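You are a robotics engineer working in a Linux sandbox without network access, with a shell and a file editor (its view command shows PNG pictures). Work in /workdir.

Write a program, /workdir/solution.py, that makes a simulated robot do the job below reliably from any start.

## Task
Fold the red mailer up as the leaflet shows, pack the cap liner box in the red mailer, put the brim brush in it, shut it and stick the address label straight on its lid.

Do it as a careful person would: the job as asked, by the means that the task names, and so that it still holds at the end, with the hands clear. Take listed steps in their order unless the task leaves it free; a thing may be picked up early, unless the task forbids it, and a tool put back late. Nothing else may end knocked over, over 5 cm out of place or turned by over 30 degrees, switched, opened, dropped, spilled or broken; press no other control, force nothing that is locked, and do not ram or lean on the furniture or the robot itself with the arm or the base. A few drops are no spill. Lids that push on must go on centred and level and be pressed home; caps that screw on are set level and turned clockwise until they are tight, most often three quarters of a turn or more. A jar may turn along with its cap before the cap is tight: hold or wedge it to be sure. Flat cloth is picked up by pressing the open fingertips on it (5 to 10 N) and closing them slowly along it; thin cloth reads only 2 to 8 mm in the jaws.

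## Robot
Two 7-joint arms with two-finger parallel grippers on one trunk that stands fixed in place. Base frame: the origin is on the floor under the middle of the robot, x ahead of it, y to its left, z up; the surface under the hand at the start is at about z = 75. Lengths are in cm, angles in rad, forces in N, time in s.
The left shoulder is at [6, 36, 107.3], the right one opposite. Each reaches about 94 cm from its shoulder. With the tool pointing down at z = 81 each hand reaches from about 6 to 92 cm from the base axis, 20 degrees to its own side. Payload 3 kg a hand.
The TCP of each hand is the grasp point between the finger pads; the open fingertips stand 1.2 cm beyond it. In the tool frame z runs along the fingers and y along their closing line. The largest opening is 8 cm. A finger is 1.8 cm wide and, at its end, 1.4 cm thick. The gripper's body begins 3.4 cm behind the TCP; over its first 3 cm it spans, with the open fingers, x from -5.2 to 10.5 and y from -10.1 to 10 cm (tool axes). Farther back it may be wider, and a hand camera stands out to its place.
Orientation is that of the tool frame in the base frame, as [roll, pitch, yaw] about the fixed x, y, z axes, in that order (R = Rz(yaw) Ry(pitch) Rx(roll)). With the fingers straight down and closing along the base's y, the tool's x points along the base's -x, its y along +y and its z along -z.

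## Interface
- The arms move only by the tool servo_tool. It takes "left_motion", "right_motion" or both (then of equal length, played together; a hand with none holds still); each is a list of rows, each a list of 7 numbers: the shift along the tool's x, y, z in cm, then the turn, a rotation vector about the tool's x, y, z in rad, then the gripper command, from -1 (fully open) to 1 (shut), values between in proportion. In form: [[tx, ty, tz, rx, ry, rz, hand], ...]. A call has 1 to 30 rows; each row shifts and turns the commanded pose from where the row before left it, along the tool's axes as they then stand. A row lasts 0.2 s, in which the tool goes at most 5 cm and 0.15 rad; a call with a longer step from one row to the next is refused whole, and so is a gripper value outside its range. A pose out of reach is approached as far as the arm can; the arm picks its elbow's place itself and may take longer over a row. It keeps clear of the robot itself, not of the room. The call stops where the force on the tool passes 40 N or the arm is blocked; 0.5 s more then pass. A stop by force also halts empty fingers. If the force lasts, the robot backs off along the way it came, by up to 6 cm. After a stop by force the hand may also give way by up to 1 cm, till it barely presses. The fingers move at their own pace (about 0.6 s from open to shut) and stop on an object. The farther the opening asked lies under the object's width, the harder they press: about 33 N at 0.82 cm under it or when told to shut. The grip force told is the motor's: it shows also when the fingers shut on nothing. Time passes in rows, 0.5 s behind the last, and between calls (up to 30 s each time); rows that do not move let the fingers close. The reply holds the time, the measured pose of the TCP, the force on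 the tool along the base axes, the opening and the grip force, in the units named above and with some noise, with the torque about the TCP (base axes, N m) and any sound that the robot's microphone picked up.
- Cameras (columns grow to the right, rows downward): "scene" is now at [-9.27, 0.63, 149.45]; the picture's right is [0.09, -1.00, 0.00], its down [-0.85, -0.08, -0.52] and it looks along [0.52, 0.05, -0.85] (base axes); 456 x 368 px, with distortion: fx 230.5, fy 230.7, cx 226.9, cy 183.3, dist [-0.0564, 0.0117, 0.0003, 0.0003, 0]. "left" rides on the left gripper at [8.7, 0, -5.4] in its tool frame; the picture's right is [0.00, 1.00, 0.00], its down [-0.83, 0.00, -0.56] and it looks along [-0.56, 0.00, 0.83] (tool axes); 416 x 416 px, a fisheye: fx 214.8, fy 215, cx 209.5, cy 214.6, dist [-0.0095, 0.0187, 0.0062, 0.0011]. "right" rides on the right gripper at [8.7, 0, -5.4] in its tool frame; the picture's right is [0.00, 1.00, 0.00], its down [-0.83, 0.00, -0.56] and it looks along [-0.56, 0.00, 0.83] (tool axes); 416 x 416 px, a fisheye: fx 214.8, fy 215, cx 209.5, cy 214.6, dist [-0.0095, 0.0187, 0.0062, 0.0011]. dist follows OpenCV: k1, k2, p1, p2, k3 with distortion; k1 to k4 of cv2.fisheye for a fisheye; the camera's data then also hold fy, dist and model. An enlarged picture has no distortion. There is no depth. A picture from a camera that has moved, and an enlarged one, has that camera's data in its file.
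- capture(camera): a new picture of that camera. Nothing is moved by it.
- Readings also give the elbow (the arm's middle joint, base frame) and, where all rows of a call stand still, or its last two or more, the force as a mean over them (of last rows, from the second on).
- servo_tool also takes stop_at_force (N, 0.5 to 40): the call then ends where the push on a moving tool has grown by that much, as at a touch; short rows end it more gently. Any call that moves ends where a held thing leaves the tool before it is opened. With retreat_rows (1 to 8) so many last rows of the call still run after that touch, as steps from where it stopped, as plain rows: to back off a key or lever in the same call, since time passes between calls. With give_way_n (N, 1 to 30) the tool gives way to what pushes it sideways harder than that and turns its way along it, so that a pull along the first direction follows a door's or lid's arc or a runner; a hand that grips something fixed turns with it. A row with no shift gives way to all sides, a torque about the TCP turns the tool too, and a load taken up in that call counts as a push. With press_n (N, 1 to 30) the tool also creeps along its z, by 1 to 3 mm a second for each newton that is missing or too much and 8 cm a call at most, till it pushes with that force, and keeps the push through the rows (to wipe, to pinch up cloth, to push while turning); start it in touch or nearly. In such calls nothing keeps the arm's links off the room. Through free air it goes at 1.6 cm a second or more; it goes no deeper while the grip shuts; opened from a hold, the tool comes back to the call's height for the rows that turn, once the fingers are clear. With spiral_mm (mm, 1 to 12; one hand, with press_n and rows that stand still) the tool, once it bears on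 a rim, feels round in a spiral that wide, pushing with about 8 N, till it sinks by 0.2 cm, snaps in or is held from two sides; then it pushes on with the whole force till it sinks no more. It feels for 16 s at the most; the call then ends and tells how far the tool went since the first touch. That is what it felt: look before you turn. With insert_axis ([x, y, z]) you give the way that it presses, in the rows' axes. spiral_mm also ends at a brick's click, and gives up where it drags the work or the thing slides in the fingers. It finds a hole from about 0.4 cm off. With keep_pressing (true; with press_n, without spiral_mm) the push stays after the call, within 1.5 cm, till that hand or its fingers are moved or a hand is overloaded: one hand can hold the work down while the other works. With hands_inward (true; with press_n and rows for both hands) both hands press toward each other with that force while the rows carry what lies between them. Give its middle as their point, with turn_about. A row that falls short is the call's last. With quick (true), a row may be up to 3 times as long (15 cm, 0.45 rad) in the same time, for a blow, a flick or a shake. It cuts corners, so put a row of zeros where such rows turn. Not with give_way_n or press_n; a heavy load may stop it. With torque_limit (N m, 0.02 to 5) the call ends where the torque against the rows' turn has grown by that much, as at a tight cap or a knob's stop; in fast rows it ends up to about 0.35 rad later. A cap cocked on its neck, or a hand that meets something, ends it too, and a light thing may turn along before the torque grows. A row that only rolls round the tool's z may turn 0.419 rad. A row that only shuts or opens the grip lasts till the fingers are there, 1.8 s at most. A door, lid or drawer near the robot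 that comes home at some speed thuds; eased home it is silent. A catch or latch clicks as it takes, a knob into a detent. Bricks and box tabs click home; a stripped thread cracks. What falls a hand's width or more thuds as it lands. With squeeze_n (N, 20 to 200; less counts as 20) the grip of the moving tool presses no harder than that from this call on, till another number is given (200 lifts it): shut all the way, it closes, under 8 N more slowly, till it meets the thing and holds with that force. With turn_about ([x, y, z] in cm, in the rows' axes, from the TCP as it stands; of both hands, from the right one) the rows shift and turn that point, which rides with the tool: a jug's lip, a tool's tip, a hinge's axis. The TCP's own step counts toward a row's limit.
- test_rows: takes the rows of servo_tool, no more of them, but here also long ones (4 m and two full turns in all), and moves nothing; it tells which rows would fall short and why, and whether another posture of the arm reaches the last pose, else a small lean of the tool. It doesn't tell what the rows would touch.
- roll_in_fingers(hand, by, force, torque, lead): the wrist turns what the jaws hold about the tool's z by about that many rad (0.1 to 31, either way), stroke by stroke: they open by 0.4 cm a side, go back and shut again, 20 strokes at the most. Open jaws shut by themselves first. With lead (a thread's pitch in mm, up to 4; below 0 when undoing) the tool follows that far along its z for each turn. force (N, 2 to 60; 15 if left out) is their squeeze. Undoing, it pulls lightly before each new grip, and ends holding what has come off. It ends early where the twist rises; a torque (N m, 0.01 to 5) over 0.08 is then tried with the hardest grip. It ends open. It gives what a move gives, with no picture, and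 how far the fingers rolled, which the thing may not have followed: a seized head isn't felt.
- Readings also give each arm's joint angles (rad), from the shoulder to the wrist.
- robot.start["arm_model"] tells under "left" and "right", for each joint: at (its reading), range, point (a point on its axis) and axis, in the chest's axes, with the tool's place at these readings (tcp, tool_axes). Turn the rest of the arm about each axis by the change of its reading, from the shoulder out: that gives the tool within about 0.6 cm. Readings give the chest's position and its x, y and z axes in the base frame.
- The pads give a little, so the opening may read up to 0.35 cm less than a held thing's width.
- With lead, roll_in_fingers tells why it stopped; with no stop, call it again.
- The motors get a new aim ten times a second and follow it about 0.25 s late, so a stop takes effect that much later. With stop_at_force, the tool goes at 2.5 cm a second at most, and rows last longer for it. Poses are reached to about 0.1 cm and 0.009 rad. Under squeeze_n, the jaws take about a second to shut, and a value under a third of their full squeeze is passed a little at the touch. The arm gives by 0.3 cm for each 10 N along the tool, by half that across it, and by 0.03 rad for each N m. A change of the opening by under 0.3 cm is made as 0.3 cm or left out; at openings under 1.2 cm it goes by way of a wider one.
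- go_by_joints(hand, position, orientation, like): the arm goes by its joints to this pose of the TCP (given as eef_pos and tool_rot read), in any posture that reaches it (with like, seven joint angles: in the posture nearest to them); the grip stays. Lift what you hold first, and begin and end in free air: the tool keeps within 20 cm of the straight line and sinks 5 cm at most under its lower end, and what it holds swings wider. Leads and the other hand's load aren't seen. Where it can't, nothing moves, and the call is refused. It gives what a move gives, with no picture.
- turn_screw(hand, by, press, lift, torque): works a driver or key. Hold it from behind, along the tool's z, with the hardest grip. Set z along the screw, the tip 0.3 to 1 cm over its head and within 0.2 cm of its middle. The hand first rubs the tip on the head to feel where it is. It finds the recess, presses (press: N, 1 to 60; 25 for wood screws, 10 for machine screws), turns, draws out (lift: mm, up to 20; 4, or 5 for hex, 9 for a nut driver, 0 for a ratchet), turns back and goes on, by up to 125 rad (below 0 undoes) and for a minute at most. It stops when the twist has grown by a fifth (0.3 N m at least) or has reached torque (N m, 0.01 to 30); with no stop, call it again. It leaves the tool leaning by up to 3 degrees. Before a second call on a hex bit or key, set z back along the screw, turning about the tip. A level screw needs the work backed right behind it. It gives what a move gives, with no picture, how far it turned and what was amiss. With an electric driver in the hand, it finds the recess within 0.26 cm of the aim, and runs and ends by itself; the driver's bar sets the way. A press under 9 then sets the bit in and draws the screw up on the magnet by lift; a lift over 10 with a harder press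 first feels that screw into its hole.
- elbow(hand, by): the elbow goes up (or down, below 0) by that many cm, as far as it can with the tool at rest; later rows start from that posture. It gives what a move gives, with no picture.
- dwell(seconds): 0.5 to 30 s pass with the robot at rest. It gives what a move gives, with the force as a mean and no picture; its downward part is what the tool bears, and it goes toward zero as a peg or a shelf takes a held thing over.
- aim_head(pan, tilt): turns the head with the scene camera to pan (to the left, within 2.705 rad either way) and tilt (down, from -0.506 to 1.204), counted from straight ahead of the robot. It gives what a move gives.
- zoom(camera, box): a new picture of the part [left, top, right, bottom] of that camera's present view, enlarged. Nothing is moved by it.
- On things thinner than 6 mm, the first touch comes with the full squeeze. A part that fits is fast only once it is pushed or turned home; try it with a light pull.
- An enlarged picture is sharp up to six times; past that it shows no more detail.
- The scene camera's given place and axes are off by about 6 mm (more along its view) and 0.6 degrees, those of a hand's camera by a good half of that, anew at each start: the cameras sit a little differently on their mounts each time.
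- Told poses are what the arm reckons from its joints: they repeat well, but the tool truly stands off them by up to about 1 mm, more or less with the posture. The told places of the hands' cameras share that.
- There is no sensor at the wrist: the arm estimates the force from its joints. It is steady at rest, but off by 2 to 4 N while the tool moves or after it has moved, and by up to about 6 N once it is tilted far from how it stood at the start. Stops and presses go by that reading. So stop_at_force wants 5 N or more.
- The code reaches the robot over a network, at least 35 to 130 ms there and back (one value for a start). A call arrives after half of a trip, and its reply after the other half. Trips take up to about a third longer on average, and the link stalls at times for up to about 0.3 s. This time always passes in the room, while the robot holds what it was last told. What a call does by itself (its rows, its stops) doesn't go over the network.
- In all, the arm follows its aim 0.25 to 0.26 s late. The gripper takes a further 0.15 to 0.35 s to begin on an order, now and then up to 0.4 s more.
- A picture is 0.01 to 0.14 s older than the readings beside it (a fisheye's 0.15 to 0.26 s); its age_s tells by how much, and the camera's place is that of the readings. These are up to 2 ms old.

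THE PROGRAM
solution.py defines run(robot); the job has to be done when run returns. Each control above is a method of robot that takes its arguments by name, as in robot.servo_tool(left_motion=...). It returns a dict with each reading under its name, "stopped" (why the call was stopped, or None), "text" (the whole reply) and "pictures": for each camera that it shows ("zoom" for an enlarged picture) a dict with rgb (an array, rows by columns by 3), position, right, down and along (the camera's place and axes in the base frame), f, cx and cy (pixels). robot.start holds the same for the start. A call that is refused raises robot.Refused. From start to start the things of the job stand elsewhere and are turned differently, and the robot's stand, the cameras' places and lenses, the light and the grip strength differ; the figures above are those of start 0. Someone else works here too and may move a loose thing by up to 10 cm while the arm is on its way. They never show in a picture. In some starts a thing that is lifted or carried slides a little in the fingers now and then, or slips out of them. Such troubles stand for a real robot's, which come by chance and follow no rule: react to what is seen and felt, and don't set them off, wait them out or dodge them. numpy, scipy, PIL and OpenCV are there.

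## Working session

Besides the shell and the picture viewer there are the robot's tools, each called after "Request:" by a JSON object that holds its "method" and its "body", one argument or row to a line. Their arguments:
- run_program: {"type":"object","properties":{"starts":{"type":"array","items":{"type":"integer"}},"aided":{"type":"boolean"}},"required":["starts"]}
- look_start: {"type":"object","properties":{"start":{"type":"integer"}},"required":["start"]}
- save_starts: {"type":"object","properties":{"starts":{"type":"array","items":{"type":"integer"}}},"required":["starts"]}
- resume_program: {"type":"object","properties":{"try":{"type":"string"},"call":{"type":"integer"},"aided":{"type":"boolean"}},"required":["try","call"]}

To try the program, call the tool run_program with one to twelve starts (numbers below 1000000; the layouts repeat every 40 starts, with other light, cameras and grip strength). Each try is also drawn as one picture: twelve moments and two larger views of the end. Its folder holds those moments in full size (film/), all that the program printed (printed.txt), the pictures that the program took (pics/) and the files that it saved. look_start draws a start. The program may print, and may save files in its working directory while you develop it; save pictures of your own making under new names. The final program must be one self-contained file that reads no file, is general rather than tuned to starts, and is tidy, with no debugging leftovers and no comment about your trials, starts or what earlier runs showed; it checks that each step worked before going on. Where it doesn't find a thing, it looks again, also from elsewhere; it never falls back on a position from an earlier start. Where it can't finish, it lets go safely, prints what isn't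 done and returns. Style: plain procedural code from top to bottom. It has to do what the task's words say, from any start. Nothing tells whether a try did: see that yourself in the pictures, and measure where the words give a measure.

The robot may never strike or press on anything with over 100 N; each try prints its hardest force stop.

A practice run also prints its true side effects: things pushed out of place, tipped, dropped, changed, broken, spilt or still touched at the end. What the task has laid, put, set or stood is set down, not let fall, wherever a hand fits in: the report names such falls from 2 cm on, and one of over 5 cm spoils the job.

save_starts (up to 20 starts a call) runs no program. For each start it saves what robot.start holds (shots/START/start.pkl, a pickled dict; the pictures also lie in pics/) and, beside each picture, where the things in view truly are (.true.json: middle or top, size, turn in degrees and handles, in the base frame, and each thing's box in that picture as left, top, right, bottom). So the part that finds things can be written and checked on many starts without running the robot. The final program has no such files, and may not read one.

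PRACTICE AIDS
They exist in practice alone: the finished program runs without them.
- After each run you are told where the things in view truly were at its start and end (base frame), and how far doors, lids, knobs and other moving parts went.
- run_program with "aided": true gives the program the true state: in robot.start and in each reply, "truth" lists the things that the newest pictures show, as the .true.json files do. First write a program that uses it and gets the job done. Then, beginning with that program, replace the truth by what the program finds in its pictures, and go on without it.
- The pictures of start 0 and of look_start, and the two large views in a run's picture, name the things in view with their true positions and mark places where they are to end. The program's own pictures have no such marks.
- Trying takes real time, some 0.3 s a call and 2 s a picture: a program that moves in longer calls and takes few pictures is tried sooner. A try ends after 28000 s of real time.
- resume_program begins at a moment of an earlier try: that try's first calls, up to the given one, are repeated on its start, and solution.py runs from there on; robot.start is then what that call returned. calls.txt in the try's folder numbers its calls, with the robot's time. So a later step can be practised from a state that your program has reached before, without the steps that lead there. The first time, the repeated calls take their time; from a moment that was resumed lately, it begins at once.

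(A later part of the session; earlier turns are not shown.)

```bash
cd /workdir; cat src/c_fold.py
```

```text
# ---------------------------------------------------------------- the flat blank

OUTLINE = [(s * x, y, 0) for s in (-1, 1) for x, y in ((10.1, -11), (21.45, -4.35), (21.45, 4.35), (12.5, 18.1), (6.8, 26.1))]


def spot(name):
    """Where the mailer stands for a stage: near the table's edge and clear of the board."""
    edge, board = S["edge"], S["board"]
    x = max(edge + 6.5, 50)
    far_edge = np.interp(edge, [50.5, 54.5], [0, 1])
    far_right = np.interp(np.hypot(edge - 6, board + 36), [44, 58], [0, 1])
    far_left = np.interp(np.hypot(edge + 12, board - 9), [63, 69], [0, 1])
    feeder_beside = np.linalg.norm(apply(S["feeder"], [0, 4, 0])[:2] - [x, board - 4]) < 13
    return level(*{
        "flat": (edge + 7.5, board + 24, -90),
        "swing": (max(edge + 7.5 - 5.5 * far_right, 44), board + 24, -90 - 32 * far_right),
        "crease": (max(edge + 6.5, 48.5) - 1.5 * far_edge, board + 30 - 3 * far_edge, -70 + 17 * far_edge),
        "right": (x, board + 32 + 2.5 * feeder_beside, -90),
        "left": (max(x, 52), board + 19, -90),
        "erect": (x, board + 31, -108) if feeder_beside else (x, board + 27 + 3 * far_left, -90 + 10 * far_left),
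    }[name])


def in_corner(hand, frame, midway, corner):
    """Shut fingers standing on the table in a corner of the blank's outline, camera outward."""
    outward = midway[:3, :3].T @ [0, -SIGN[hand], 0]
    k = int(abs(outward[1]) > abs(outward[0]))
    camera = np.eye(3)[k] * np.sign(outward[k])
    half = np.array([1.3, 1.75] if k == 0 else [1.75, 1.3])
    return tool([*(corner + np.sign(corner) * half), 0.1], DOWN, np.cross(DOWN, camera), frame)


def awkwardness(ways):
    """Grows as the hands get out of easy reach, near each other or off the clear part of the table."""
    places = {hand: np.array([T[:2, 3] for T in ways[hand]]) for hand in HANDS}
    reach = np.array([np.linalg.norm(places[hand] - SHOULDER[hand], axis=1) for hand in HANDS])
    apart = min(np.linalg.norm(places[hand] + share * (SHOULDER[hand] - places[hand]) - places[OTHER[hand]], axis=1).min()
                for hand in HANDS for share in (0, 0.15, 0.3, 0.45))
    body = np.vstack([apply(T, [[11.5, 0, 0], [0, 10.5, 0], [0, -10.5, 0]]) for hand in HANDS for T in ways[hand]])
    depth, side = body[:, 0] - S["edge"], body[:, 1] - S["board"]
    astray = max(np.minimum(depth - 16, side - 47).max(), depth.max() - 45, 0)
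    return (0.2 * astray + 0.5 * max(reach.max() - 76, 0) ** 2 + 0.2 * max(37 - reach.min(), 0) + 0.15 * max(22 - apart, 0)
            + 0.001 * (reach.max() - apart))


def plan_slide(goal):
    """The best ways for two hands that cage the blank and take it toward goal.

    The fingers go a little farther than the blank should, for the play in their cage.
    """
    start, plans = S["mailer"], []
    pairs = (((-12.55, 5.07), (12.55, -5.07)), ((12.55, 5.07), (-12.55, -5.07)),
             ((-7.2, 19.9), (12.55, -5.07)), ((7.2, 19.9), (-12.55, -5.07)))
    turn = yaw_of(np.linalg.inv(start) @ goal)
    for share in (1, 0.7, 0.5, 0.35, 0.2):
        end = level(*goal[:2, 3], yaw_of(start) + share * turn + np.clip(turn, -2.5, 2.5))
        if share < 1:
            toward_board = end[1, 3] - apply(end, OUTLINE)[:, 1].min()
            end[1, 3] = S["board"] + max(toward_board + 3, 16)
        shift = end[:3, 3] - start[:3, 3]
        end[:3, 3] += 0.8 * shift / max(np.linalg.norm(shift), 1)
        frames = [between(start, end, u) for u in np.linspace(0, 1, 7)]
        for corners in pairs + tuple(pair[::-1] for pair in pairs):
            ways = {hand: [in_corner(hand, F, frames[3], np.array(corner)) for F in frames]
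                    for hand, corner in zip(HANDS, corners)}
            score = share - awkwardness(ways) - 0.03 * (max(y for _, y in corners) > 10)
            plans.append((score, ways, end))
    return max(plans, key=lambda plan: plan[0])[1:]


def slide_to_edge():
    """Slides the blank till its front wall stands out over the table's edge."""
    goal = spot("flat")
    for _ in range(8):
        overhang = S["edge"] - apply(S["mailer"], [5.5, -11, 0])[0]
        log(f"at {overhang:.1f} {S['mailer'][1, 3] - goal[1, 3]:.1f} {yaw_of(S['mailer']):.0f}", [])  #dev
        if 2.4 < overhang < 4.5 and abs(S["mailer"][1, 3] - goal[1, 3]) < 1.8 and gap(S["mailer"], goal)[1] < 0.12:
            return
        ways, end = plan_slide(goal)
        move({hand: [(raised(aim(hand), 1), 0), raised(ways[hand][0], 14)] for hand in HANDS})
        before = S["mailer"]
        look()
        if gap(before, S["mailer"])[0] < 0.5:
            move({hand: [raised(ways[hand][0], z) for z in (6, 1.5, 0.7, 0.35, 0.15, 0)] for hand in HANDS})
            move(ways, step=1.2, turn=0.08)
            S["mailer"] = end
            move({hand: [raised(aim(hand), z) for z in (1, 16)] for hand in HANDS})
            look()
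    raise Setback("the blank does not slide into place")


def bear_down(hand, T, force):
    """Lowers the hand, which is just above T, till it presses there with that force."""
    free, depth = S["force"][hand][2], force / 45
    for _ in range(5):
        go(hand, raised(T, -depth), step=0.3)
        load = S["force"][hand][2] - free
        if load > force - 3:
            log("hold", [hand])  #dev
            return
        depth += min((force - load) / 30, 0.4)
    raise Setback("there is nothing under the fingers to hold down")


def hold_down(hand, x, y, lean, opening, force):
    """Presses the fingertips on a flat panel, the wrist leaning outward."""
    s = SIGN[hand]
    T = tool([x, y, 0.3 + 0.75 * sind(lean)], [-s * sind(lean), 0, -cosd(lean)], [0, -s, 0])
    travel(hand, raised(T, 1), opening)
    bear_down(hand, T, force)


def keep_flat():
    """Sets the left fingers just over the left side wall, so that the base cannot tip up."""
    T = tool([-14.5, 1, 0.8], [sind(20), 0, -cosd(20)], [0, 1, 0])
    travel("left", raised(T, 6), 0, 0)
    go("left", T, step=1.5)
    S["tipped"] = False


def on_front(hand, angle, radius, tilt=None, off=0.0):
    """Fingertips astride the front wall, radius from its hinge, camera outward."""
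    s = SIGN[hand]
    tilt = 90 - angle if tilt is None else tilt
    across = np.array([0, cosd(tilt), sind(tilt)])
    tips = np.array([5.5 * s, -4.9 - radius * cosd(angle), 0.15 + radius * sind(angle)])
    return tool(tips + off * across, [0, sind(tilt), -cosd(tilt)], -s * across)


def check_card_held(hand):
    check(0.12 < S["width"][hand] < 0.6, "the card is not in the fingers")


def lift_front():
    """Turns the overhanging front wall up with the lower finger and pinches it."""
    def under(angle):
        opening = np.interp(angle, [0, 30, 60], [5.6, 3.6, 1.6])
        return drawn_back(on_front("right", angle, 6.1, 30, opening / 2 - 0.15), -2), opening

    hold_down("left", -6, 4.3, 17, 8, 22)
    start = max(S["fold"]["front"] - 12, 0)
    travel("right", shifted(under(start)[0], [0, -2.5, 0]), 5.6, 0)
    look_before_touching()
    go("right", under(start - 3), step=2)
    go("right", *map(under, np.arange(start, 46, 5)), *[(on_front("right", 64, r, 38, 0.85), 2) for r in (4.2, 3.6)], step=1)
    S["fold"]["front"] = 58
    log("lifted")  #dev
    go("right", (on_front("right", 62, 3.6), 1.2))
    log("astride")  #dev
    jaws("right", 0, 2)
    log("pinch")  #dev
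    check_card_held("right")
    S["fold"]["front"] = 62


def carry(hand, goal):
    """Moves the mailer by the wall that the hand holds."""
    T = goal @ np.linalg.inv(S["mailer"]) @ aim(hand)
    if max(np.divide(gap(S["mailer"], goal), (1.0, 0.05))) > 1:
        go(hand, raised(aim(hand), 0.8), raised(T, 0.8), T, step=1.5, turn=0.08)
        S["mailer"] = goal
    log("carried", [hand])  #dev
    check_card_held(hand)


def swing_base():
    """Creases the back hinge by swinging the base over the lid, which is held down."""
    def swung(angle):
        return S["mailer"] @ tipping(angle) @ np.linalg.inv(S["mailer"]) @ on_front("right", max(62 - angle, 20), 3.6)

    carry("right", spot("swing"))
    hold_down("left", -10, 16.2, 20, 1.5, 18)
    go("right", *map(swung, [*np.linspace(0, 104, 13), 104, *np.linspace(104, 57, 6)]), step=1.5)
    log("swung")  #dev
    lift_off("left", 3)
    go("left", shifted(aim("left"), [-5, 0, 16]), parked("left", 8, 25))
    go("right", *map(swung, np.linspace(57, 0, 7)), step=1.5)
    go("right", *[on_front("right", a, 3.6) for a in (62, 75, 90, 100, 108, 100, 90, 75, 62)], step=1.5)
    S["fold"].update(front=52, back=39)


def post(y, z, side, lean=0.0, x=1.5):
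    """Open fingers side by side along x, their leading edge at (y, z), the camera trailing."""
    along = np.array([0, -side * sind(lean), -cosd(lean)])
    camera = np.array([0, side * cosd(lean), -sind(lean)])
    return tool(np.array([x, y, z]) + 0.85 * camera, along, np.cross(along, camera))


def post_on_wall(angle, radius, side, lean=0.0):
    """The post against the outside of the front (side -1) or back (side 1) wall."""
    give = np.interp(angle, [100, 140], [0, 0.15])
    return post(side * (4.9 + radius * cosd(angle) + 0.15 * sind(angle)),
                0.15 + radius * sind(angle) - 0.15 * cosd(angle) - give, side, lean)


def crease_front(top):
    way = [post(-11, 3.6, -1), post(-8, 4.4, -1), post(-6, 5.5, -1)]
    way += [post_on_wall(a, np.interp(a, [90, 130], [5.5, 5]), -1) for a in np.linspace(90, top, 10)]
    go("left", (shifted(way[0], [-6, 2, 12]), 7), raised(way[0], 6), way[0])
    go("left", *way, step=1)
    log("F")  #dev
    wait(6)
    go("left", *way[:2:-1], post(-8, 5.5, -1), post(-8, 14, -1, 0, -6), step=1.5)
    go("left", parked("left", 0))
    S["fold"]["front"] = 85


def crease_back(top):
    """Pushes the lid over to the front from behind, then presses the back wall itself."""
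    def arc(angle, radius=18.5):
        lean = np.interp(angle, [20, 60], [12, 20])
        return post(4.9 + radius * cosd(angle), radius * sind(angle), 1, lean, -0.5)

    angle = S["fold"]["back"]
    start = post(7.6 + 21.2 * cosd(angle), 21.2 * sind(angle) - 3.8, 1, 12, -0.5)
    low = [post_on_wall(a, 5.2, 1, np.interp(a, [130, 152], [20, 0])) for a in np.linspace(130, top, 7)]
    go("left", (shifted(start, [-8, -8, 12]), 7), shifted(start, [0, -2, 6.5]), shifted(start, [0, -0.5, 4]), start)
    go("left", *map(arc, np.linspace(angle - 8, 118, 10)), step=3)
    go("left", arc(124, 12), arc(131, 8), low[0], step=1.5)
    go("left", *low, step=0.3)
    log("B")  #dev
    wait(3)
    log("B")  #dev
    go("left", *low[::-1], post_on_wall(116, 5.2, 1, 16), arc(108, 12), arc(100), arc(85), step=2)
    go("left", post(14, 18, 1, 20, -0.5), post(15, 25, 1, 5, -4), parked("left", 5, 25), parked("left"), step=3)
    S["fold"]["back"] = 86


def grab_front(hand, goal=90, radius=4.1, lean=20):
    """Pinches the front wall near one end and sets it to the angle goal."""
    def at(angle, distance=radius):
        return leaned(on_front(hand, angle, distance), lean)

    go(hand, (raised(at(S["fold"]["front"], 8), 5), 3.5), at(S["fold"]["front"], 8))
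    look_before_touching()
    angle = S["fold"]["front"]
    go(hand, at(angle), step=2)
    jaws(hand, 0, 3)
    check_card_held(hand)
    go(hand, at((angle + goal) / 2), at(goal), raised(at(goal), -0.2), step=1)
    S["fold"]["front"] = goal
    log("grab", [hand])  #dev
    look()


def bring(goal, distance, turn):
    """Carries the mailer to goal by its front wall, unless it is within distance and turn of it."""
    if moved_from(goal, S["mailer"], distance, turn):
        hand = "right" if np.linalg.norm(apply(S["mailer"], [5.5, -4.9, 0])[:2] - SHOULDER["right"]) < 78 else "left"
        grab_front(hand)
        carry(hand, goal)
        let_go(hand)
        park(*HANDS)
        look()


def crease_walls():
    """Stands the front and back walls up. One hand always holds the blank, which would tip onto its lid."""
    if S["fold"]["front"] < 42 and not S["tipped"]:
        slide_to_edge()
        lift_front()
    else:
        keep_flat()
        grab_front("right", 62, 3.6, 0)
    lift_off("left", 8)
    if S["fold"]["back"] < 24:
        swing_base()
    carry("right", spot("crease"))
    keep_flat()
    let_go("right")
    hold_down("right", 17.5, 0, 20, 7, 24)
    lift_off("left", 3)
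    park("left")
    look()
    if S["fold"]["back"] < 80:
        crease_back(161)
        look()
    if S["fold"]["front"] < 80:
        crease_front(150)
    lift_off("right", 3)
    park("right")
    look()


# ---------------------------------------------------------------- ears and side walls

def one_finger(hand, tip, lean, bearing):
    """One finger's end at tip, the wrist leaning outward, or to the front by bearing."""
    s = SIGN[hand]
    out = np.array([s * cosd(bearing), -sind(bearing), 0])
    across = np.array([s * sind(bearing), cosd(bearing), 0])
    return tool(tip + 4.7 * across, -out * sind(lean) - [0, 0, cosd(lean)], [out[1], -out[0], 0])


def fold_ears(hand, top=146):
    """Folds both ears of one side well past square, so that they spring back to it."""
    s = SIGN[hand]

    def behind(angle, end, radius, height):
        tip = [s * (8 + radius * cosd(angle) + 1.13 * sind(angle)), end * (1.13 * cosd(angle) - radius * sind(angle)), height]
        wall = S["fold"]["back" if end > 0 else "front"]
        return spin([1, 0, 0], end * (wall - 90)) @ tip + [0, 4.9 * end, 0.15]

    def at_back_ear(angle):
        radius, height, lean, bearing = (np.interp(angle, [-12, 5, 20, 35, 50, 70, 100, 130], values) for values in (
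            [3.8, 3.8, 3.8, 3.7, 3.5, 3.3, 3.3, 3.3], [4, 4, 4, 4, 3.9, 3.7, 3.4, 3.2],
            [40, 39, 36, 33, 29, 25, 22, 20], [33, 50, 62, 75, 85, 90, 90, 90]))
        return one_finger(hand, behind(angle, 1, radius, height), lean, bearing)

    angles = np.linspace(-30, top, 14)
    way = [one_finger(hand, behind(a, -1, 3.3, 3.2), 5, 90) for a in angles]
    travel(hand, shifted(way[0], [2 * s, 0, 0]), 8, 0)
    go(hand, *way, step=1.5)
    wait(4)
    go(hand, *way[-2:-6:-1], shifted(way[-6], [3 * s, 0, 1]), step=1.5)
    way = [at_back_ear(a) for a in angles]
    go(hand, shifted(way[0], [2.6 * s, -5, 1.5]), shifted(way[0], [2.6 * s, 0, 0.5]), step=3)
    go(hand, *way, step=1.5)
    wait(4)
    go(hand, *way[-2:-6:-1], shifted(way[-6], [4 * s, -1, 1]), step=1.5)
    S["fold"].update({hand + " front ear": 85, hand + " back ear": 85})
    log("ears", [hand])  #dev


def astride(hand, x, z, opening, lean=0.0, pad=1):
    """Closing across a side wall, camera to the front.

    (x, z) is the end of the inner finger's pad, the outer one's (pad -1) or their middle (pad 0).
    """
    s = SIGN[hand]
    out = np.array([s * cosd(lean), 0, -sind(lean)])
    tips = np.array([s * x, -1.2, z]) + pad * out * opening / 2
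    return tool(tips, [-s * sind(lean), 0, -cosd(lean)], -s * out), opening


def raise_side(hand, top):
    """Gets a finger under the side wall while the other hand lifts the mailer, and bends it up."""
    def under(angle):
        lean, inset = np.interp(angle, [45, 88], [40, 8]), np.interp(angle, [45, 70], [1.5, 2.2])
        return astride(hand, 8.32 + 12.75 * cosd(angle) - inset * sind(lean), 0.15 + 12.75 * sind(angle) - inset * cosd(lean),
                       np.interp(angle, [45, 88], [8, 4]), lean, -1)

    holder = OTHER[hand]
    held = aim(holder)
    travel(hand, astride(hand, 23, 4, 8, 40, -1)[0], 8)
    move({hand: [astride(hand, 23, 1.25, 8, 40, -1)], holder: [raised(held, 5.5)]}, step=1.2)
    go(hand, astride(hand, 19.9, 1.25, 8, 40, -1), step=1.5)
    go(holder, held, step=1)
    go(hand, *map(under, np.linspace(12, top, 9)), step=2)
    log("raised", [hand])  #dev
    low = 0.55 * top - 16
    go(hand, *map(under, np.linspace(top, low + 6, 5)), shifted(under(low)[0], [3 * SIGN[hand], 0, 0]), step=2.5)
    S["fold"][hand + " outer"] = 0.55 * top - 5


def nudge_back(hand):
    """Tips the lid forward, so that the back wall springs back to upright."""
    s = SIGN[hand]

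    def at(y, z, opening):
        return tool([4.5 * s, y, z], DOWN, [0, -s, 0]), opening

    go(hand, (shifted(raised(aim(hand), TABLE + 25 - aim(hand)[2, 3]), [0, 3, 0]), 8), at(10.5, 24, 8), at(10.5, 17.5, 8))
    go(hand, at(5, 18, 4), at(1.3 - 0.2 * S["fold"]["lid"], 18, 4), step=1.5)
    go(hand, at(6.5, 18, 8), at(6.5, 24, 8), parked(hand), step=3)


def roll_side(hand):
    """Pushes the side wall upright and rolls its inner half over the ears, between the jaws."""
    S["clicks"] = 0
    angle = S["fold"][hand + " outer"]
    x, z = 8.32 + 13.1 * cosd(angle), np.clip(12.7 * sind(angle) - 2.0, 1.6, 4.6)
    travel(hand, *astride(hand, max(x, 19.7) + 1.5, z, 4, 15), 0)
    go(hand, astride(hand, 19.7, z, 4, 15), astride(hand, 19, 5.3, 5, 15), astride(hand, 17.5, 7, 8, 15),
       astride(hand, 15, 8.3, 8, 10), astride(hand, 12, 9, 8, 5), astride(hand, 9, 9.3, 8), astride(hand, 7, 9, 8), step=1.5)
    go(hand, astride(hand, 5.5, 8.2, 8), astride(hand, 4.8, 6.5, 8), step=1)
    go(hand, astride(hand, 4.6, 5, 7), astride(hand, 5, 3.6, 5), astride(hand, 5.8, 3.2, 2.7), step=0.7)
    S["fold"].update({hand + " " + part: 90 for part in ("outer", "top", "inner")})
    log("cage", [hand])  #dev


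def latch_side(hand):
    """Squeezes the rolled wall to its thickness and presses it down till its tabs click.

    The fingers rise as they squeeze, so that the tabs do not jam on the base.
    """
    def at(z, opening):
        return astride(hand, 7.9, z, opening, pad=0)

    go(hand, at(2.3, 2.6), at(2.3, 2.1), step=0.4)
    for _ in range(5):
        go(hand, at(2.8, 1.4), *[at(3.1, 0.75)] * 4, step=0.12)
        if S["width"][hand] < 1.2:
            go(hand, at(1.7, 0.75), step=0.15)
            jaws(hand, 1.2, 3)
            go(hand, at(2.1, 1.2), *[at(1.35, 1.2)] * 2, step=0.15)
        log("press", [hand])  #dev
        if S["clicks"]:
            break
        go(hand, *[at(2.3, 1.6)] * 2, step=0.3)
    go(hand, at(2.2, 1.3), at(2.6, 3.5), at(9, 3.5), step=1.5)
    check(S["clicks"], f"the {hand} wall has not clicked")
    S["fold"].update({"front": 90, "back": 90, hand + " front ear": 90, hand + " back ear": 90})


def lid_frame(lid):
    """x along the lid's hinge, y along the lid, z toward its inside."""
    back = S["fold"]["back"]
    return S["mailer"] @ pose([0, 4.9 + 6.1 * cosd(back), 0.15 + 6.1 * sind(back)], spin([1, 0, 0], back + lid))


def on_tuck(hand, lid, tuck):
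    s = SIGN[hand]
    out = np.array([0, cosd(tuck), sind(tuck)])
    T = tool([3.6 * s, 9.46, 0] + 3.3 * out, -out, s * np.cross([1, 0, 0], out), lid_frame(lid))
    return leaned(T, 24)


def pinch_tuck(hand):
    def at(distance):
        return drawn_back(on_tuck(hand, S["fold"]["lid"], S["fold"]["tuck"]), distance)

    go(hand, (raised(aim(hand), max(TABLE + 26 - aim(hand)[2, 3], 0)), 6), at(6))
    look_before_touching()
    go(hand, at(0), step=2)
    jaws(hand, 0, 4)
    log("tuck", [hand])  #dev
    check_card_held(hand)


def prepare_side(hand, name, top):
    """Takes the mailer to its spot with the other hand, folds a side's ears and loosens its wall."""
    ears = {hand + " front ear": (62, 110), hand + " back ear": (62, 110)}
    grab_front(OTHER[hand])
    carry(OTHER[hand], spot(name))
    park(hand)
    look()
    for _ in range(2):
        if not folded(ears) and S["fold"][hand + " outer"] < 40:
            fold_ears(hand)
            park(hand)
            look()
    check(folded(ears), f"the {hand} ears do not stay in")
    if S["fold"][hand + " outer"] < 14:
        raise_side(hand, top)


def prepare_right():
    if S["mailer"][0, 3] < 52:
        bring(spot("right"), 1.5, 5)
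    prepare_side("right", "right", 58)
    park("right")
    let_go("left")
    park("left")
    look()


def erect_left():
    prepare_side("left", "left", 70)
    nudge_back("left")
    look()
    roll_side("left")
    latch_side("left")
    park("left")
    carry("right", spot("erect"))
    let_go("right")
    park(*HANDS)
    look()


def erect_right():
    bring(spot("erect"), 3, 9)
    pinch_tuck("left")
    look()
    if S["fold"]["right outer"] < 82:
        roll_side("right")
        latch_side("right")
        park("right")
        look()
    crease_wing("right")
    park("right")
    let_go("left", 5)
    park("left")
    look()


# ---------------------------------------------------------------- the lid

def crease_wing(hand, top=158):
    s = SIGN[hand]
    frame = lid_frame(S["fold"]["lid"])

    def behind(angle):
        lean, dip = np.interp(angle, [30, 100], [45, 35]), np.interp(angle, [-10, 40, 150], [0, 15, 28])
        along = spin([1, 0, 0], dip) @ [-s * sind(lean), -cosd(lean), 0]
        axes = tool([0, 0, 0], along, [-1, 0, 0], np.eye(4))[:3, :3]
        normal = np.array([s * sind(angle), 0, -cosd(angle)])
        clear = 0.15 + 0.85 * abs(normal @ axes[:, 0]) + 1.3 * abs(normal @ axes[:, 1])
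        return tool([s * (7.2 + 4 * cosd(angle)), 5.6, 4 * sind(angle)] + clear * normal, along, [-1, 0, 0], frame)

    way = [behind(a) for a in np.linspace(-25, top, 13)]
    outside = shifted(way[0], [3 * s, 0, 3])
    travel(hand, outside, 0, 2)
    go(hand, *way, step=1.2)
    log("wing")  #dev
    wait(4)
    go(hand, *way[:5:-1], shifted(way[6], [4 * s, 0, 1]), outside, step=1.5)
    S["fold"][hand + " wing"] = 90


def hold_side(force=20):
    """Lays the right fingers on the right wall's top and bears down on it."""
    def at(out, up):
        return tool([7.9 + out, 0, 7.28 + up], [-sind(80), 0, -cosd(80)], [0, 1, 0])

    go("right", (raised(aim("right"), max(TABLE + 18 - aim("right")[2, 3], 0)), 7), tool([21, -5, 18], DOWN, [-1, 0, 0]), at(6, 5))
    look_before_touching()
    go("right", at(0, 1.5))
    bear_down("right", at(0, 0.2), force)


def leave_side():
    A = aim("right")
    go("right", raised(A, 0.5), raised(A, 1.5), shifted(A, [6, 0, 7]), tool([21, -5, 18], DOWN, [-1, 0, 0]), parked("right"))


def fold_left_wing():
    bring(spot("erect"), 4, 15)
    pinch_tuck("right")
    look()
    crease_wing("left")
    let_go("right", 5)
    park(*HANDS)
    look()


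def bend_lid_back():
    """Creases the tuck and bends the lid back out of the way."""
    bring(spot("erect"), 4, 15)
    hold_side()
    pinch_tuck("left")
    go("left", *[on_tuck("left", -a, a) for a in (*np.linspace(0, 110, 12), *np.linspace(100, 62, 5))], step=1.5)
    S["fold"].update(lid=-59, tuck=55)
    let_go("left", 5)
    go("left", parked("left", 10, 24), parked("left"))
    leave_side()
    look()


def shut_lid():
    """Brings the lid over with the tuck bent in between the open jaws, and presses it home."""
    def point(lid, y, z):
        return apply(np.linalg.inv(S["mailer"]) @ lid_frame(lid), [0.5, y, z])

    def tuck_face(lid, tuck, radius):
        return point(lid, 9.46 + radius * cosd(tuck) + 0.15 * sind(tuck), radius * sind(tuck) - 0.15 * cosd(tuck))

    def straddle(front_pad, tilt, opening, off=0.0):
        across = np.array([0, cosd(tilt), sind(tilt)])
        return tool(front_pad + (off + opening / 2) * across, [0, sind(tilt), -cosd(tilt)], across), opening

    def pushing(lid, tuck, radius=4.6, opening=3.0):
        return straddle(tuck_face(lid, tuck, radius), -15, opening, 1.35 if lid + tuck < 75 else 0)

    def squeezing(lid, tuck, on_lid):
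        pad = tuck_face(lid, tuck, 3.25)
        span = point(lid, on_lid, -0.15) - pad
        return straddle(pad, np.degrees(np.arctan2(span[2], span[1])), np.linalg.norm(span))

    def pressing(lid, on_lid=4.7, tilt=0, opening=7.5):
        return straddle(point(lid, on_lid, -0.15), tilt, opening, -opening)

    bring(spot("erect"), 4, 15)
    hold_side()
    lid, tuck = S["fold"]["lid"], S["fold"]["tuck"]
    behind, opening = pushing(lid, tuck - 25)
    go("left", (shifted(behind, [-13, -2, 3]), opening), behind)
    go("left", pushing(lid, tuck), pushing(-48, 72), pushing(-35, 82), pushing(-20, 86, 4.6, 3.5),
       pushing(-8, 86, 3.3, 5), pushing(8, 90, 3.3, 5), step=1.2)
    go("left", squeezing(22, 98, 7), squeezing(34, 108, 5.2), squeezing(45, 119, 4.4), step=0.7)
    go("left", squeezing(52, 122, 4), squeezing(58, 120, 3.8), squeezing(65, 113, 3.8), step=0.4)
    log("l65")  #dev
    go("left", pressing(67, 4, 8, 7), pressing(74, 4.7, 3), step=0.7)
    go("left", pressing(80), pressing(85), pressing(90), raised(pressing(92)[0], -0.3), step=0.25)
    log("press")  #dev
    S["fold"].update(lid=91, tuck=89)
    lift_off("left", 6)
    park("left")
    leave_side()
    look()
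```

```bash
cd /workdir; cat src/d_pack.py; cat src/z_dev.py
```

```text
# ---------------------------------------------------------------- packing

def hand_points(opening):
    """Points on the outside of a gripper and its camera, in the tool's frame."""
    points = [(x, y, z) for x in (-2.2, 0, 2.2) for y in np.linspace(-10.2, 10.2, 11) for z in (-3.5, -6, -9)]
    points += [(x, y, z) for x in (7.4, 9.4, 11.4) for y in (-2.1, 2.1) for z in (-4.6, -8.2)]
    points += [(-5.2, y, z) for y in (-1.6, 1.6) for z in (-5, -8.5)]
    points += [(x, s * (opening / 2 + y), z) for x in (-0.9, 0.9) for s in (-1, 1) for y, z in ((0, 1.2), (1.4, 1.2), (2.6, -2.4))]
    return np.array(points)


def room(T, opening, blocks):
    """How near a hand that comes in along its fingers to T gets to any (frame, size) block."""
    points = np.vstack([apply(drawn_back(T, d), hand_points(opening)) for d in (0, 1, 2, 3.5, 5)])
    nearest = np.inf
    for frame, size in blocks:
        outside = np.abs(apply(np.linalg.inv(frame), points)) - np.array(size) / 2
        nearest = min(nearest, np.where(outside.max(1) > 0, np.linalg.norm(outside.clip(0), axis=1), outside.max(1)).min())
    return nearest


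def plan_pick(name):
    """The hand and the grasp that keep best clear of the other things and within reach."""
    _, width, height = S["size"][name]
    end, slant = (3.8, 21) if name == "liner" else (0, 0)
    blocks = [(raised(S["brush"], -S["size"]["brush"][2] / 2), S["size"]["brush"])] if name == "liner" else []
    blocks += [(S["feeder"] @ pose([0, 4.0, -3.75]), (12, 11.8, 7.5)), (S["feeder"] @ pose([0, -1.5, -0.3]), (10.5, 0.9, 0.6)),
               (S["feeder"], LABEL[0]), (S["mailer"] @ pose([0, 0, 3.2]), (17, 10.2, 6.4))]
    plans = []
    for hand in HANDS:
        for flip in (0, 180):
            foot = S[name] @ pose([0, 0, -height], spin([0, 0, 1], flip))
            natural = foot[:2, 0] @ unit([-1, -SIGN[hand]])
            for tilt in (0, -5, 5, -10, 10):
                lowest = (width / 2 + 2.35) * abs(sind(tilt)) + 0.9 * sind(slant)
                along = spin([1, 0, 0], tilt) @ [-sind(slant), 0, -cosd(slant)]
                T = tool([end, -0.05 * tilt, max(0.25 + lowest, 0.7 if name == "liner" else 0.35)], along, spin([1, 0, 0], tilt) @ [0, -1, 0], foot)
                wrist = drawn_back(T, 20)[:2, 3]
                over = apply(S["mailer"], [SIGN[hand] * end, -2, 0])[:2]
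                reach = max(np.linalg.norm(place - SHOULDER[hand]) for place in (wrist, over))
                score = (min(room(T, width + 2, blocks), 1.2) - 0.02 * abs(tilt) - 0.02 * reach
                         - 0.5 * max(reach - 77, 0) - 10 * max(-0.1 - natural, 0))
                plans.append((score, hand, T, end))
    say("plan", name, [(round(float(p[0]), 2), p[1]) for p in sorted(plans, key=lambda plan: -plan[0])[:2]])  #dev
    return max(plans, key=lambda plan: plan[0])[1:]


def pick(name, hand, T):
    """Takes a thing across its width, after a last look at it."""
    width = S["size"][name][1]
    go(OTHER[hand], (aside(OTHER[hand]), 8))
    travel(hand, drawn_back(T, 12), width + 2, 0)
    for distance in (12, 4):
        go(hand, drawn_back(T, distance), step=3)
        wait(0.5)
        check(still_there(name, hand_view(hand)) or distance < 5, f"the {name} has been moved")
    go(hand, T, step=1.2, stop_at_force=12, retries=0)
    jaws(hand, 0, 6, squeeze_n=20)
    log("gripped", [hand])  #dev
    check(abs(S["width"][hand] - width) < 0.7, f"the {name} is not in the fingers")
    S["load"] = dict(name=name, hand=hand, way_back=[drawn_back(T, 11), T], opening=width + 2)


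def place(name, hand, end):
    """Carries what the hand holds around the lid and over the mailer, wherever that is by then, and sets it down inside."""
    def at(distance):
        s = SIGN[hand]
        return drawn_back(tool([s * end, 0.35, 4.0 if name == "liner" else 2.65], [0, sind(7), -cosd(7)], [0, -s, 0]), distance)

    go(hand, drawn_back(aim(hand), 3), drawn_back(aim(hand), 11), step=2)
    x, y, _ = apply(np.linalg.inv(S["mailer"]), aim(hand)[:3, 3])
    if y > 0:
        travel(hand, shifted(at(9), [np.copysign(21, x) - SIGN[hand] * end, 0, 0]), 0, 0)
    for _ in range(3):
        check(np.linalg.norm(at(0)[:2, 3] - SHOULDER[hand]) < 80, "the mailer is out of reach")
        travel(hand, at(9), 0, 0)
        before = S["mailer"]
        look()
        check_load()
        if not moved_from(before, S["mailer"], 1.0, 5):
            break
    go(hand, at(8), at(1.2), step=1)
    S[name], S["load"] = S["mailer"], None
    with suppress(Setback):
        go(hand, at(0), step=0.4, stop_at_force=9, retries=0)
    log("down", [hand])  #dev
    jaws(hand, S["size"][name][1] + 0.6, 4, squeeze_n=200)
    go(hand, at(9), step=1.5)


def packed(name, hand):
    """Looks into the mailer for the liner box, or for the brush, which shows dark on it in blue light."""
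    view = overlook(hand, S["mailer"][:3, 3], 24)
    T, score = max((match([view], lie, RED, raised(S["mailer"], CARD + 1.7), 3, 180) for lie in LIES["liner"]), key=lambda fit: fit[1])
    blue = sample(view["rgb"], project(view, apply(T, [(x, y, 0) for x in np.linspace(-4.8, 4.8, 25) for y in np.linspace(-1.9, 1.9, 11)])))[:, 2]
    say("  packed?", name, round(score, 2), np.mean(blue < 0.55 * np.percentile(blue, 92)).round(2))  #dev
    return score > 0.6 if name == "liner" else np.mean(blue < 0.55 * np.percentile(blue, 92)) > 0.36


def pack(name):
    bring(spot("erect"), 4, 15)
    if on_board(S[name]) or not packed(name, "left"):
        view = seek(name)
        if name == "liner":
            find("brush", view, 12)
        hand, T, end = plan_pick(name)
        pick(name, hand, T)
        place(name, hand, end)
        check(packed(name, hand), f"the {name} is not in the mailer")
    park(*HANDS)
    look()


# ---------------------------------------------------------------- the label

def nipping(frame, y, z, pitch=32):
    """Fingertips at (0, y, z) of frame, pointing along its y and down, one above the other."""
    return tool([0, y, z], [0, cosd(pitch), -sind(pitch)], [0, -sind(pitch), -cosd(pitch)], frame)


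def facing_robot(T, height):
    """Straight down over the place of T, the camera toward the robot."""
    return tool([*T[:2, 3], TABLE + height], DOWN, [0, 1, 0], np.eye(4))


def take_label(pitch=50):
    """Lifts the end that stands out from the feeder, pinches it and peels the label off."""
    def under(angle, opening):
        end = nipping(S["feeder"], -1.95 - 2.3 * cosd(angle), 2.3 * sind(angle), pitch)
        return end @ pose([0, -opening / 2, 1.36]), opening

    from_above = seek("label")
    before, above = S["feeder"], nipping(S["feeder"], -6, 11, pitch)
    go("right", (raised(aim("right"), max(TABLE + 24 - aim("right")[2, 3], 0)), 4), facing_robot(above, 22), above)
    go("right", nipping(S["feeder"], -4.5, 4, pitch))
    wait(0.5)
    check(find_label([from_above, hand_view("right")], 1.5, 0) and not moved_from(before, S["feeder"], 0.7, 4),
          "the feeder has been moved")
    go("right", nipping(S["feeder"], -4.5, -0.3, pitch), under(-10, 4), step=1)
    go("right", *[under(a, np.interp(a, [0, pitch], [4, 1.2])) for a in np.linspace(0, pitch, 5)], step=0.5)
    go("right", (under(pitch, 0)[0], 0), (under(pitch, 0)[0], 0))
    log("nipped", ["right"])  #dev
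    go("right", *[nipping(S["feeder"], y, z, pitch) for y, z in ((-2.4, 1.4), (-2.2, 2.5), (-1.9, 4), (-1.9, 6))], step=0.6)
    go("right", nipping(S["feeder"], -4, 14, pitch), step=2)
    log("peeled", ["right"])  #dev
    wait(0.5)
    check(not find_label([hand_view("right"), scene_view(before[:3, 3], 14)], 1.5, 0), "the label has stayed on the feeder")
    S["load"] = dict(name="label", hand="right", way_back=[facing_robot(above, 22), above, nipping(before, -2.4, 1.4, pitch)], opening=1.2)
    if S["feeder"][0, 1] < 0.5:
        go("right", facing_robot(aim("right"), 24))


def label_place():
    return S["mailer"] @ pose([2.7, 0, 6.4])


def stick_label():
    """Rolls the label onto the lid from its far end, pins it, lets go and presses it on."""
    def laid(length):
        free = 7 - length
        slope = 32 + 5 * free / 7
        return nipping(label_place(), 4.25 - length - free * cosd(slope), free * sind(slope))

    def dab(x, y, z):
        out = unit([-1, 1, 0])
        return tool([x, y, z + 0.41 + 0.035 * (y - 3)], -out * sind(28) - [0, 0, cosd(28)], [out[1], -out[0], 0])

    for _ in range(3):
        move({"right": [raised(laid(0), 7)], "left": [parked("left")]}, step=3)
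        before = S["mailer"]
        look()
        if not moved_from(before, S["mailer"], 1.0, 5):
            break
    go("right", raised(laid(0), 1), step=2)
    travel("left", drawn_back(dab(0, 3, 7.4), 8), 8, 2)
    go("right", *map(laid, (0, 1.5, 3, 4.5)), step=0.4)
    S["load"] = None
    go("left", (drawn_back(dab(2.2, 3, 7.4), 3), 0), dab(2.2, 3, 7.4), step=2)
    go("left", dab(2.2, 3, 6.0), step=0.3)
    log("pin")  #dev
    held = aim("right")
    go("right", (shifted(held, [0, 0.3, 0.5]), 1.2))
    go("right", shifted(held, [0, -3.5, 0.5]), step=0.4)
    go("right", shifted(held, [8, -6, 8]))
    for y in (3.6, 2.2, 0.8, -0.6, -2, -3.2):
        go("left", raised(aim("left"), 1.2), dab(2.7, y, 7.2), dab(2.7, y, 6.4), dab(2.7, y, 6.0), step=1)
    lift_off("left", 6)
    park(*HANDS)


def label_on_lid():
    """Where the label lies relative to its place on the lid, or None."""
    views = look()
    T, score = match(views, LABEL, RED, raised(label_place(), 0.2), 4, 20)
    found("label", score, T)  #dev
    return np.linalg.inv(label_place()) @ T if score > 0.25 else None


def apply_label():
    if label_on_lid() is None:
        take_label()
        stick_label()
    error = label_on_lid()
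    check(error is not None, "the label is not on the lid")
    if abs(yaw_of(error)) > 6 or abs(error[1, 3]) > 1.2:
        raise Unfinished("the label has gone on askew")


# ---------------------------------------------------------------- the job

def free_hand(hand):
    """Lets go, draws the hand out along its fingers and lifts it clear. What it carries goes back first."""
    S["aim"][hand] = S["at"][hand]
    opening = min(S["width"][hand] + 1.5, 8)
    if S["load"] and S["load"]["hand"] == hand:
        load, S["load"] = S["load"], None
        if S["width"][hand] > 1 or load["name"] == "label":
            go(hand, drawn_back(aim(hand), 6), step=2)
            travel(hand, load["way_back"][0], 0, 5)
            go(hand, *load["way_back"][1:], step=1.2)
            opening = load["opening"]
        else:
            S[load["name"]] = level(*aim(hand)[:2, 3], 0)
    jaws(hand, opening, 3, squeeze_n=200)
    go(hand, drawn_back(aim(hand), 7), step=1.5)


def clear_hands():
    """Frees both hands and takes the arms back to the postures that they began in."""
    start = S["robot"].start
    for action in (free_hand, lambda hand: go(hand, raised(aim(hand), max(TABLE + 30 - aim(hand)[2, 3], 0)))):
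        for hand in sorted(HANDS, key=lambda hand: S["opening"][hand] == 0):
            try:
                action(hand)
            except Setback as trouble:
                print(f"The {hand} hand is held up: {trouble}.")
    for hand in HANDS:
        T = aside(hand) if hand == "left" else within_reach(hand, tool([55, -30, TABLE + 32], DOWN, [0, 1, 0], np.eye(4)))
        try:
            read(S["robot"].go_by_joints(
                hand=hand, position=[*map(float, T[:2, 3]), TABLE + 33], orientation=list(map(float, start[hand + "_tool_rot"])),
                like=list(map(float, start[hand + "_joint angles"]))))
        except S["robot"].Refused:
            print(f"The {hand} arm keeps its posture.")
        S["aim"][hand] = S["at"][hand]


UPRIGHT = (76, 104)
STEPS = [  # what is to be done, how, and the range of angles in which it leaves hinges
    ("stand the front and back walls upright", crease_walls, {"front": UPRIGHT, "back": UPRIGHT}),
    ("fold the right ears in", prepare_right, {"right front ear": (60, 110), "right back ear": (60, 110), "right outer": (12, 100)}),
    ("roll the left wall over its ears", erect_left, {"left outer": (82, 100), "left inner": (60, 120)}),
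    ("roll the right wall over its ears", erect_right, {"right outer": (82, 100), "right inner": (60, 120), "right wing": UPRIGHT}),
    ("fold the lid's wings in", fold_left_wing, {"left wing": UPRIGHT}),
    ("crease the tuck flap", bend_lid_back, {"lid": (-80, -35), "tuck": (35, 80)}),
    ("pack the cap liner box", lambda: pack("liner"), {}),
    ("put the brim brush in", lambda: pack("brush"), {}),
    ("shut the mailer", shut_lid, {"lid": (77, 105)}),
    ("stick the label on", apply_label, {}),
]


def carry_out(what, step, result):
    """Does a step and checks it; after a setback, clears the hands, looks afresh and tries again."""
    for attempt in range(5):
        try:
            if attempt:
                clear_hands()
                find_mailer()
                park(*HANDS)
                look()
            say("==", what, attempt, S["last"]["time"])  #dev
            if not (result and folded(result)):
                step()
            check(folded(result), "the card has not stayed as it was folded")
            return
        except (Setback, S["robot"].Refused) as trouble:
            print(f"Setback in trying to {what}: {trouble}.")
            setback(trouble)  #dev
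    raise Unfinished("too many setbacks")


def run(robot):
    S.update(robot=robot, at={}, force={}, width={}, elbow={}, clicks=0, load=None, tipped=False,
             correction=dict.fromkeys((*HANDS, "scene"), np.eye(4)))
    read(robot.start)
    S.update(aim=dict(S["at"]), opening=dict(S["width"]))
    remaining = list(STEPS)
    try:
        survey()
        while remaining:
            carry_out(*remaining[0])
            remaining.pop(0)
        print("The mailer is folded, packed, shut and labelled.")
    except (Setback, Unfinished, robot.Refused) as trouble:
        clear_hands()
        print(f"Stopped: {trouble}. Not done: {'; '.join(step[0] for step in remaining)}.")
        setback(trouble)  #dev


# ---------------------------------------------------------------- development only
import pickle
SHORT = {"front wall": "front", "back wall": "back", "lid": "lid", "tuck flap": "tuck"}
for _h in HANDS:
    SHORT.update({f"{_h} lid wing": _h + " wing", f"{_h} front ear": _h + " front ear", f"{_h} back ear": _h + " back ear",
                  f"{_h} outer wall": _h + " outer", f"{_h} wall top": _h + " top", f"{_h} inner wall": _h + " inner"})
ABB = {"front": "F", "back": "B", "lid": "lid", "tuck": "tuck"}
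for _h in HANDS:
    ABB.update({f"{_h} {a}": _h[0].upper() + b for a, b in (("wing", "w"), ("front ear", "f"), ("back ear", "b"), ("outer", "o"), ("top", "t"), ("inner", "i"))})
NAMES = {"liner": "cap liner box", "brush": "brim brush", "label": "address label"}
TRUTH = {}


def say(*a):
    with open("log.txt", "a") as f: print(*a, file=f)


def fmt(v, n=1):
    return "[" + ",".join(f"{x:.{n}f}" for x in np.ravel(v)) + "]"


def take_truth(r):
    for t in r.get("truth") or []: TRUTH[t["name"]] = t


def true_folds():
    return {v: TRUTH["red mailer " + k]["now"] for k, v in SHORT.items() if "red mailer " + k in TRUTH}


def true_mailer():
    m = TRUTH["red mailer"]
    return level(*m["centre"][:2], m["yaw"])


def true_thing(k):
    t = TRUTH[NAMES[k]]
    return level(*t["centre"][:2], t["yaw"], np.mean(t["foot_top_z"]) if k == "label" else t["foot_top_z"][1])


def heard(r):
    take_truth(r)
    for line in r["text"].split("\n"):
        if "click" in line or "thud" in line or "crack" in line: say("  >>", S["call"], line[:80])
    for k in r:
        if k.startswith(("left hand", "right hand")): say("  !!", S["call"], k, r[k][:110])
    if r["stopped"]: say("  STOP", S["call"], r["stopped"][:110])
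    with open("track.txt", "a") as f:
        print(r["time"], *[x for h in HANDS for x in r[h + "_joint angles"]], file=f)


def log(tag, hands=HANDS):
    r = S["last"]; take_truth(r); Fi = np.linalg.inv(S["mailer"])
    s = f"[{tag}] #{S.get('call')} "
    for h in hands:
        s += f"{h[0].upper()}{fmt((Fi @ S['at'][h] @ [0, 0, 1.2, 1])[:3])} f{fmt(Fi[:3, :3] @ S['force'][h], 0)} w{S['width'][h]} "
    if "red mailer" in TRUTH:
        D = Fi @ true_mailer(); m = TRUTH["red mailer"]
        s += f"d{fmt(D[:2, 3], 2)}{yaw_of(D):.1f} " + (f"tilt{m['tilt']} " if (m.get("tilt") or 0) > 1 else "")
        now = true_folds(); old = S.setdefault("logged", {})
            if abs(v - old.get(k, 0)) > 1.5: s += f"{ABB[k]}={v:.0f} "; old[k] = v
    say(s)


def true_state():
    f = dict.fromkeys(HINGES, 0); f.update(true_folds()); M = true_mailer()
    return np.r_[M[:2, 3], yaw_of(M), [f[k] for k in HINGES]]


def seen(views, state, share):
    take_truth(S["last"]); old = S.setdefault("logged", {}); s = f"  look #{S.get('call')} q{share:.2f} "
    now = dict(zip(HINGES, state[3:]))
    if "red mailer" in TRUTH:
        d = state - true_state(); d[2] = (d[2] + 180) % 360 - 180; now = true_folds(); err = dict(zip(HINGES, d[3:]))
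        s += f"e{fmt(d[:2], 1)}{d[2]:.0f} "
    else:
        err = dict.fromkeys(HINGES, 0); s += fmt(state[:3], 1) + " "
        bad = abs(err[k]) > (4 if k in ("back", "lid") else 15 if k.endswith(("top", "inner")) else 8)
        if abs(v - old.get(k, 0)) > 4 or bad: s += f"{ABB[k]}={v:.0f}" + (f"({err[k]:+.0f}) " if bad else " "); old[k] = v
    say(s)


def found(name, score, T):
    s = f"  found #{S.get('call')} {name} q{score:.2f} "
    if T is not None:
        D = np.linalg.inv(true_thing(name)) @ T if NAMES[name] in TRUTH else T
        s += f"{fmt(D[:3, 3], 2)}{yaw_of(D):.1f}"
    say(s)


def setback(trouble):
    import traceback
    say(f"SETBACK #{S.get('call')}", str(trouble)[:90], " < ".join(f"{f.name}:{f.lineno}" for f in traceback.extract_tb(trouble.__traceback__)[::-1][1:5]))
    if "red mailer" in TRUTH: log("state")


class Tape:
    """records the replies; replays those of an earlier try up to the resumed call"""
    def __init__(s, robot, path=None, upto=0):
        s.robot, s.Refused, s.old, s.n, s.upto = robot, robot.Refused, [], 0, upto
        if path:
            import glob
            with open(glob.glob(f"/workdir/runs/{path}*/tape.pkl")[0], "rb") as f:
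                for _ in range(upto + 1): s.old.append(pickle.load(f))
        s.out = open("tape.pkl", "wb")
        s.start = s.pass_on("start", {}, lambda: robot.start)

    def pass_on(s, name, kw, call):
        if s.old:
            was, _, reply = s.old.pop(0)
            assert was == name, (s.n, was, name)
            for p in (reply.get("pictures") or {}).values(): p["rgb"] = cv2.imdecode(p["rgb"], 1)
            if not s.old: say("--- resumed")
        else:
            reply = call()
        take_truth(reply)
        copy = dict(reply); copy["pictures"] = {k: dict(p, rgb=cv2.imencode(".png", p["rgb"])[1]) for k, p in (reply.get("pictures") or {}).items()}
        pickle.dump((name, kw, copy), s.out); s.out.flush(); S["call"] = s.n; s.n += 1
        return reply

    def __getattr__(s, name):
        return lambda **kw: s.pass_on(name, kw, lambda: getattr(s.robot, name)(**kw))


REPLAY = (None, 0)
_run = run


def run(robot):
    _run(Tape(robot, *REPLAY))
    if "red mailer" in TRUTH:
        for k in NAMES:
            D = np.linalg.inv(true_mailer()) @ true_thing(k); say("END", k, fmt(D[:3, 3], 2), round(yaw_of(D), 1))
        say("END", " ".join(f"{ABB[k]}={v:.0f}" for k, v in true_folds().items()))
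```

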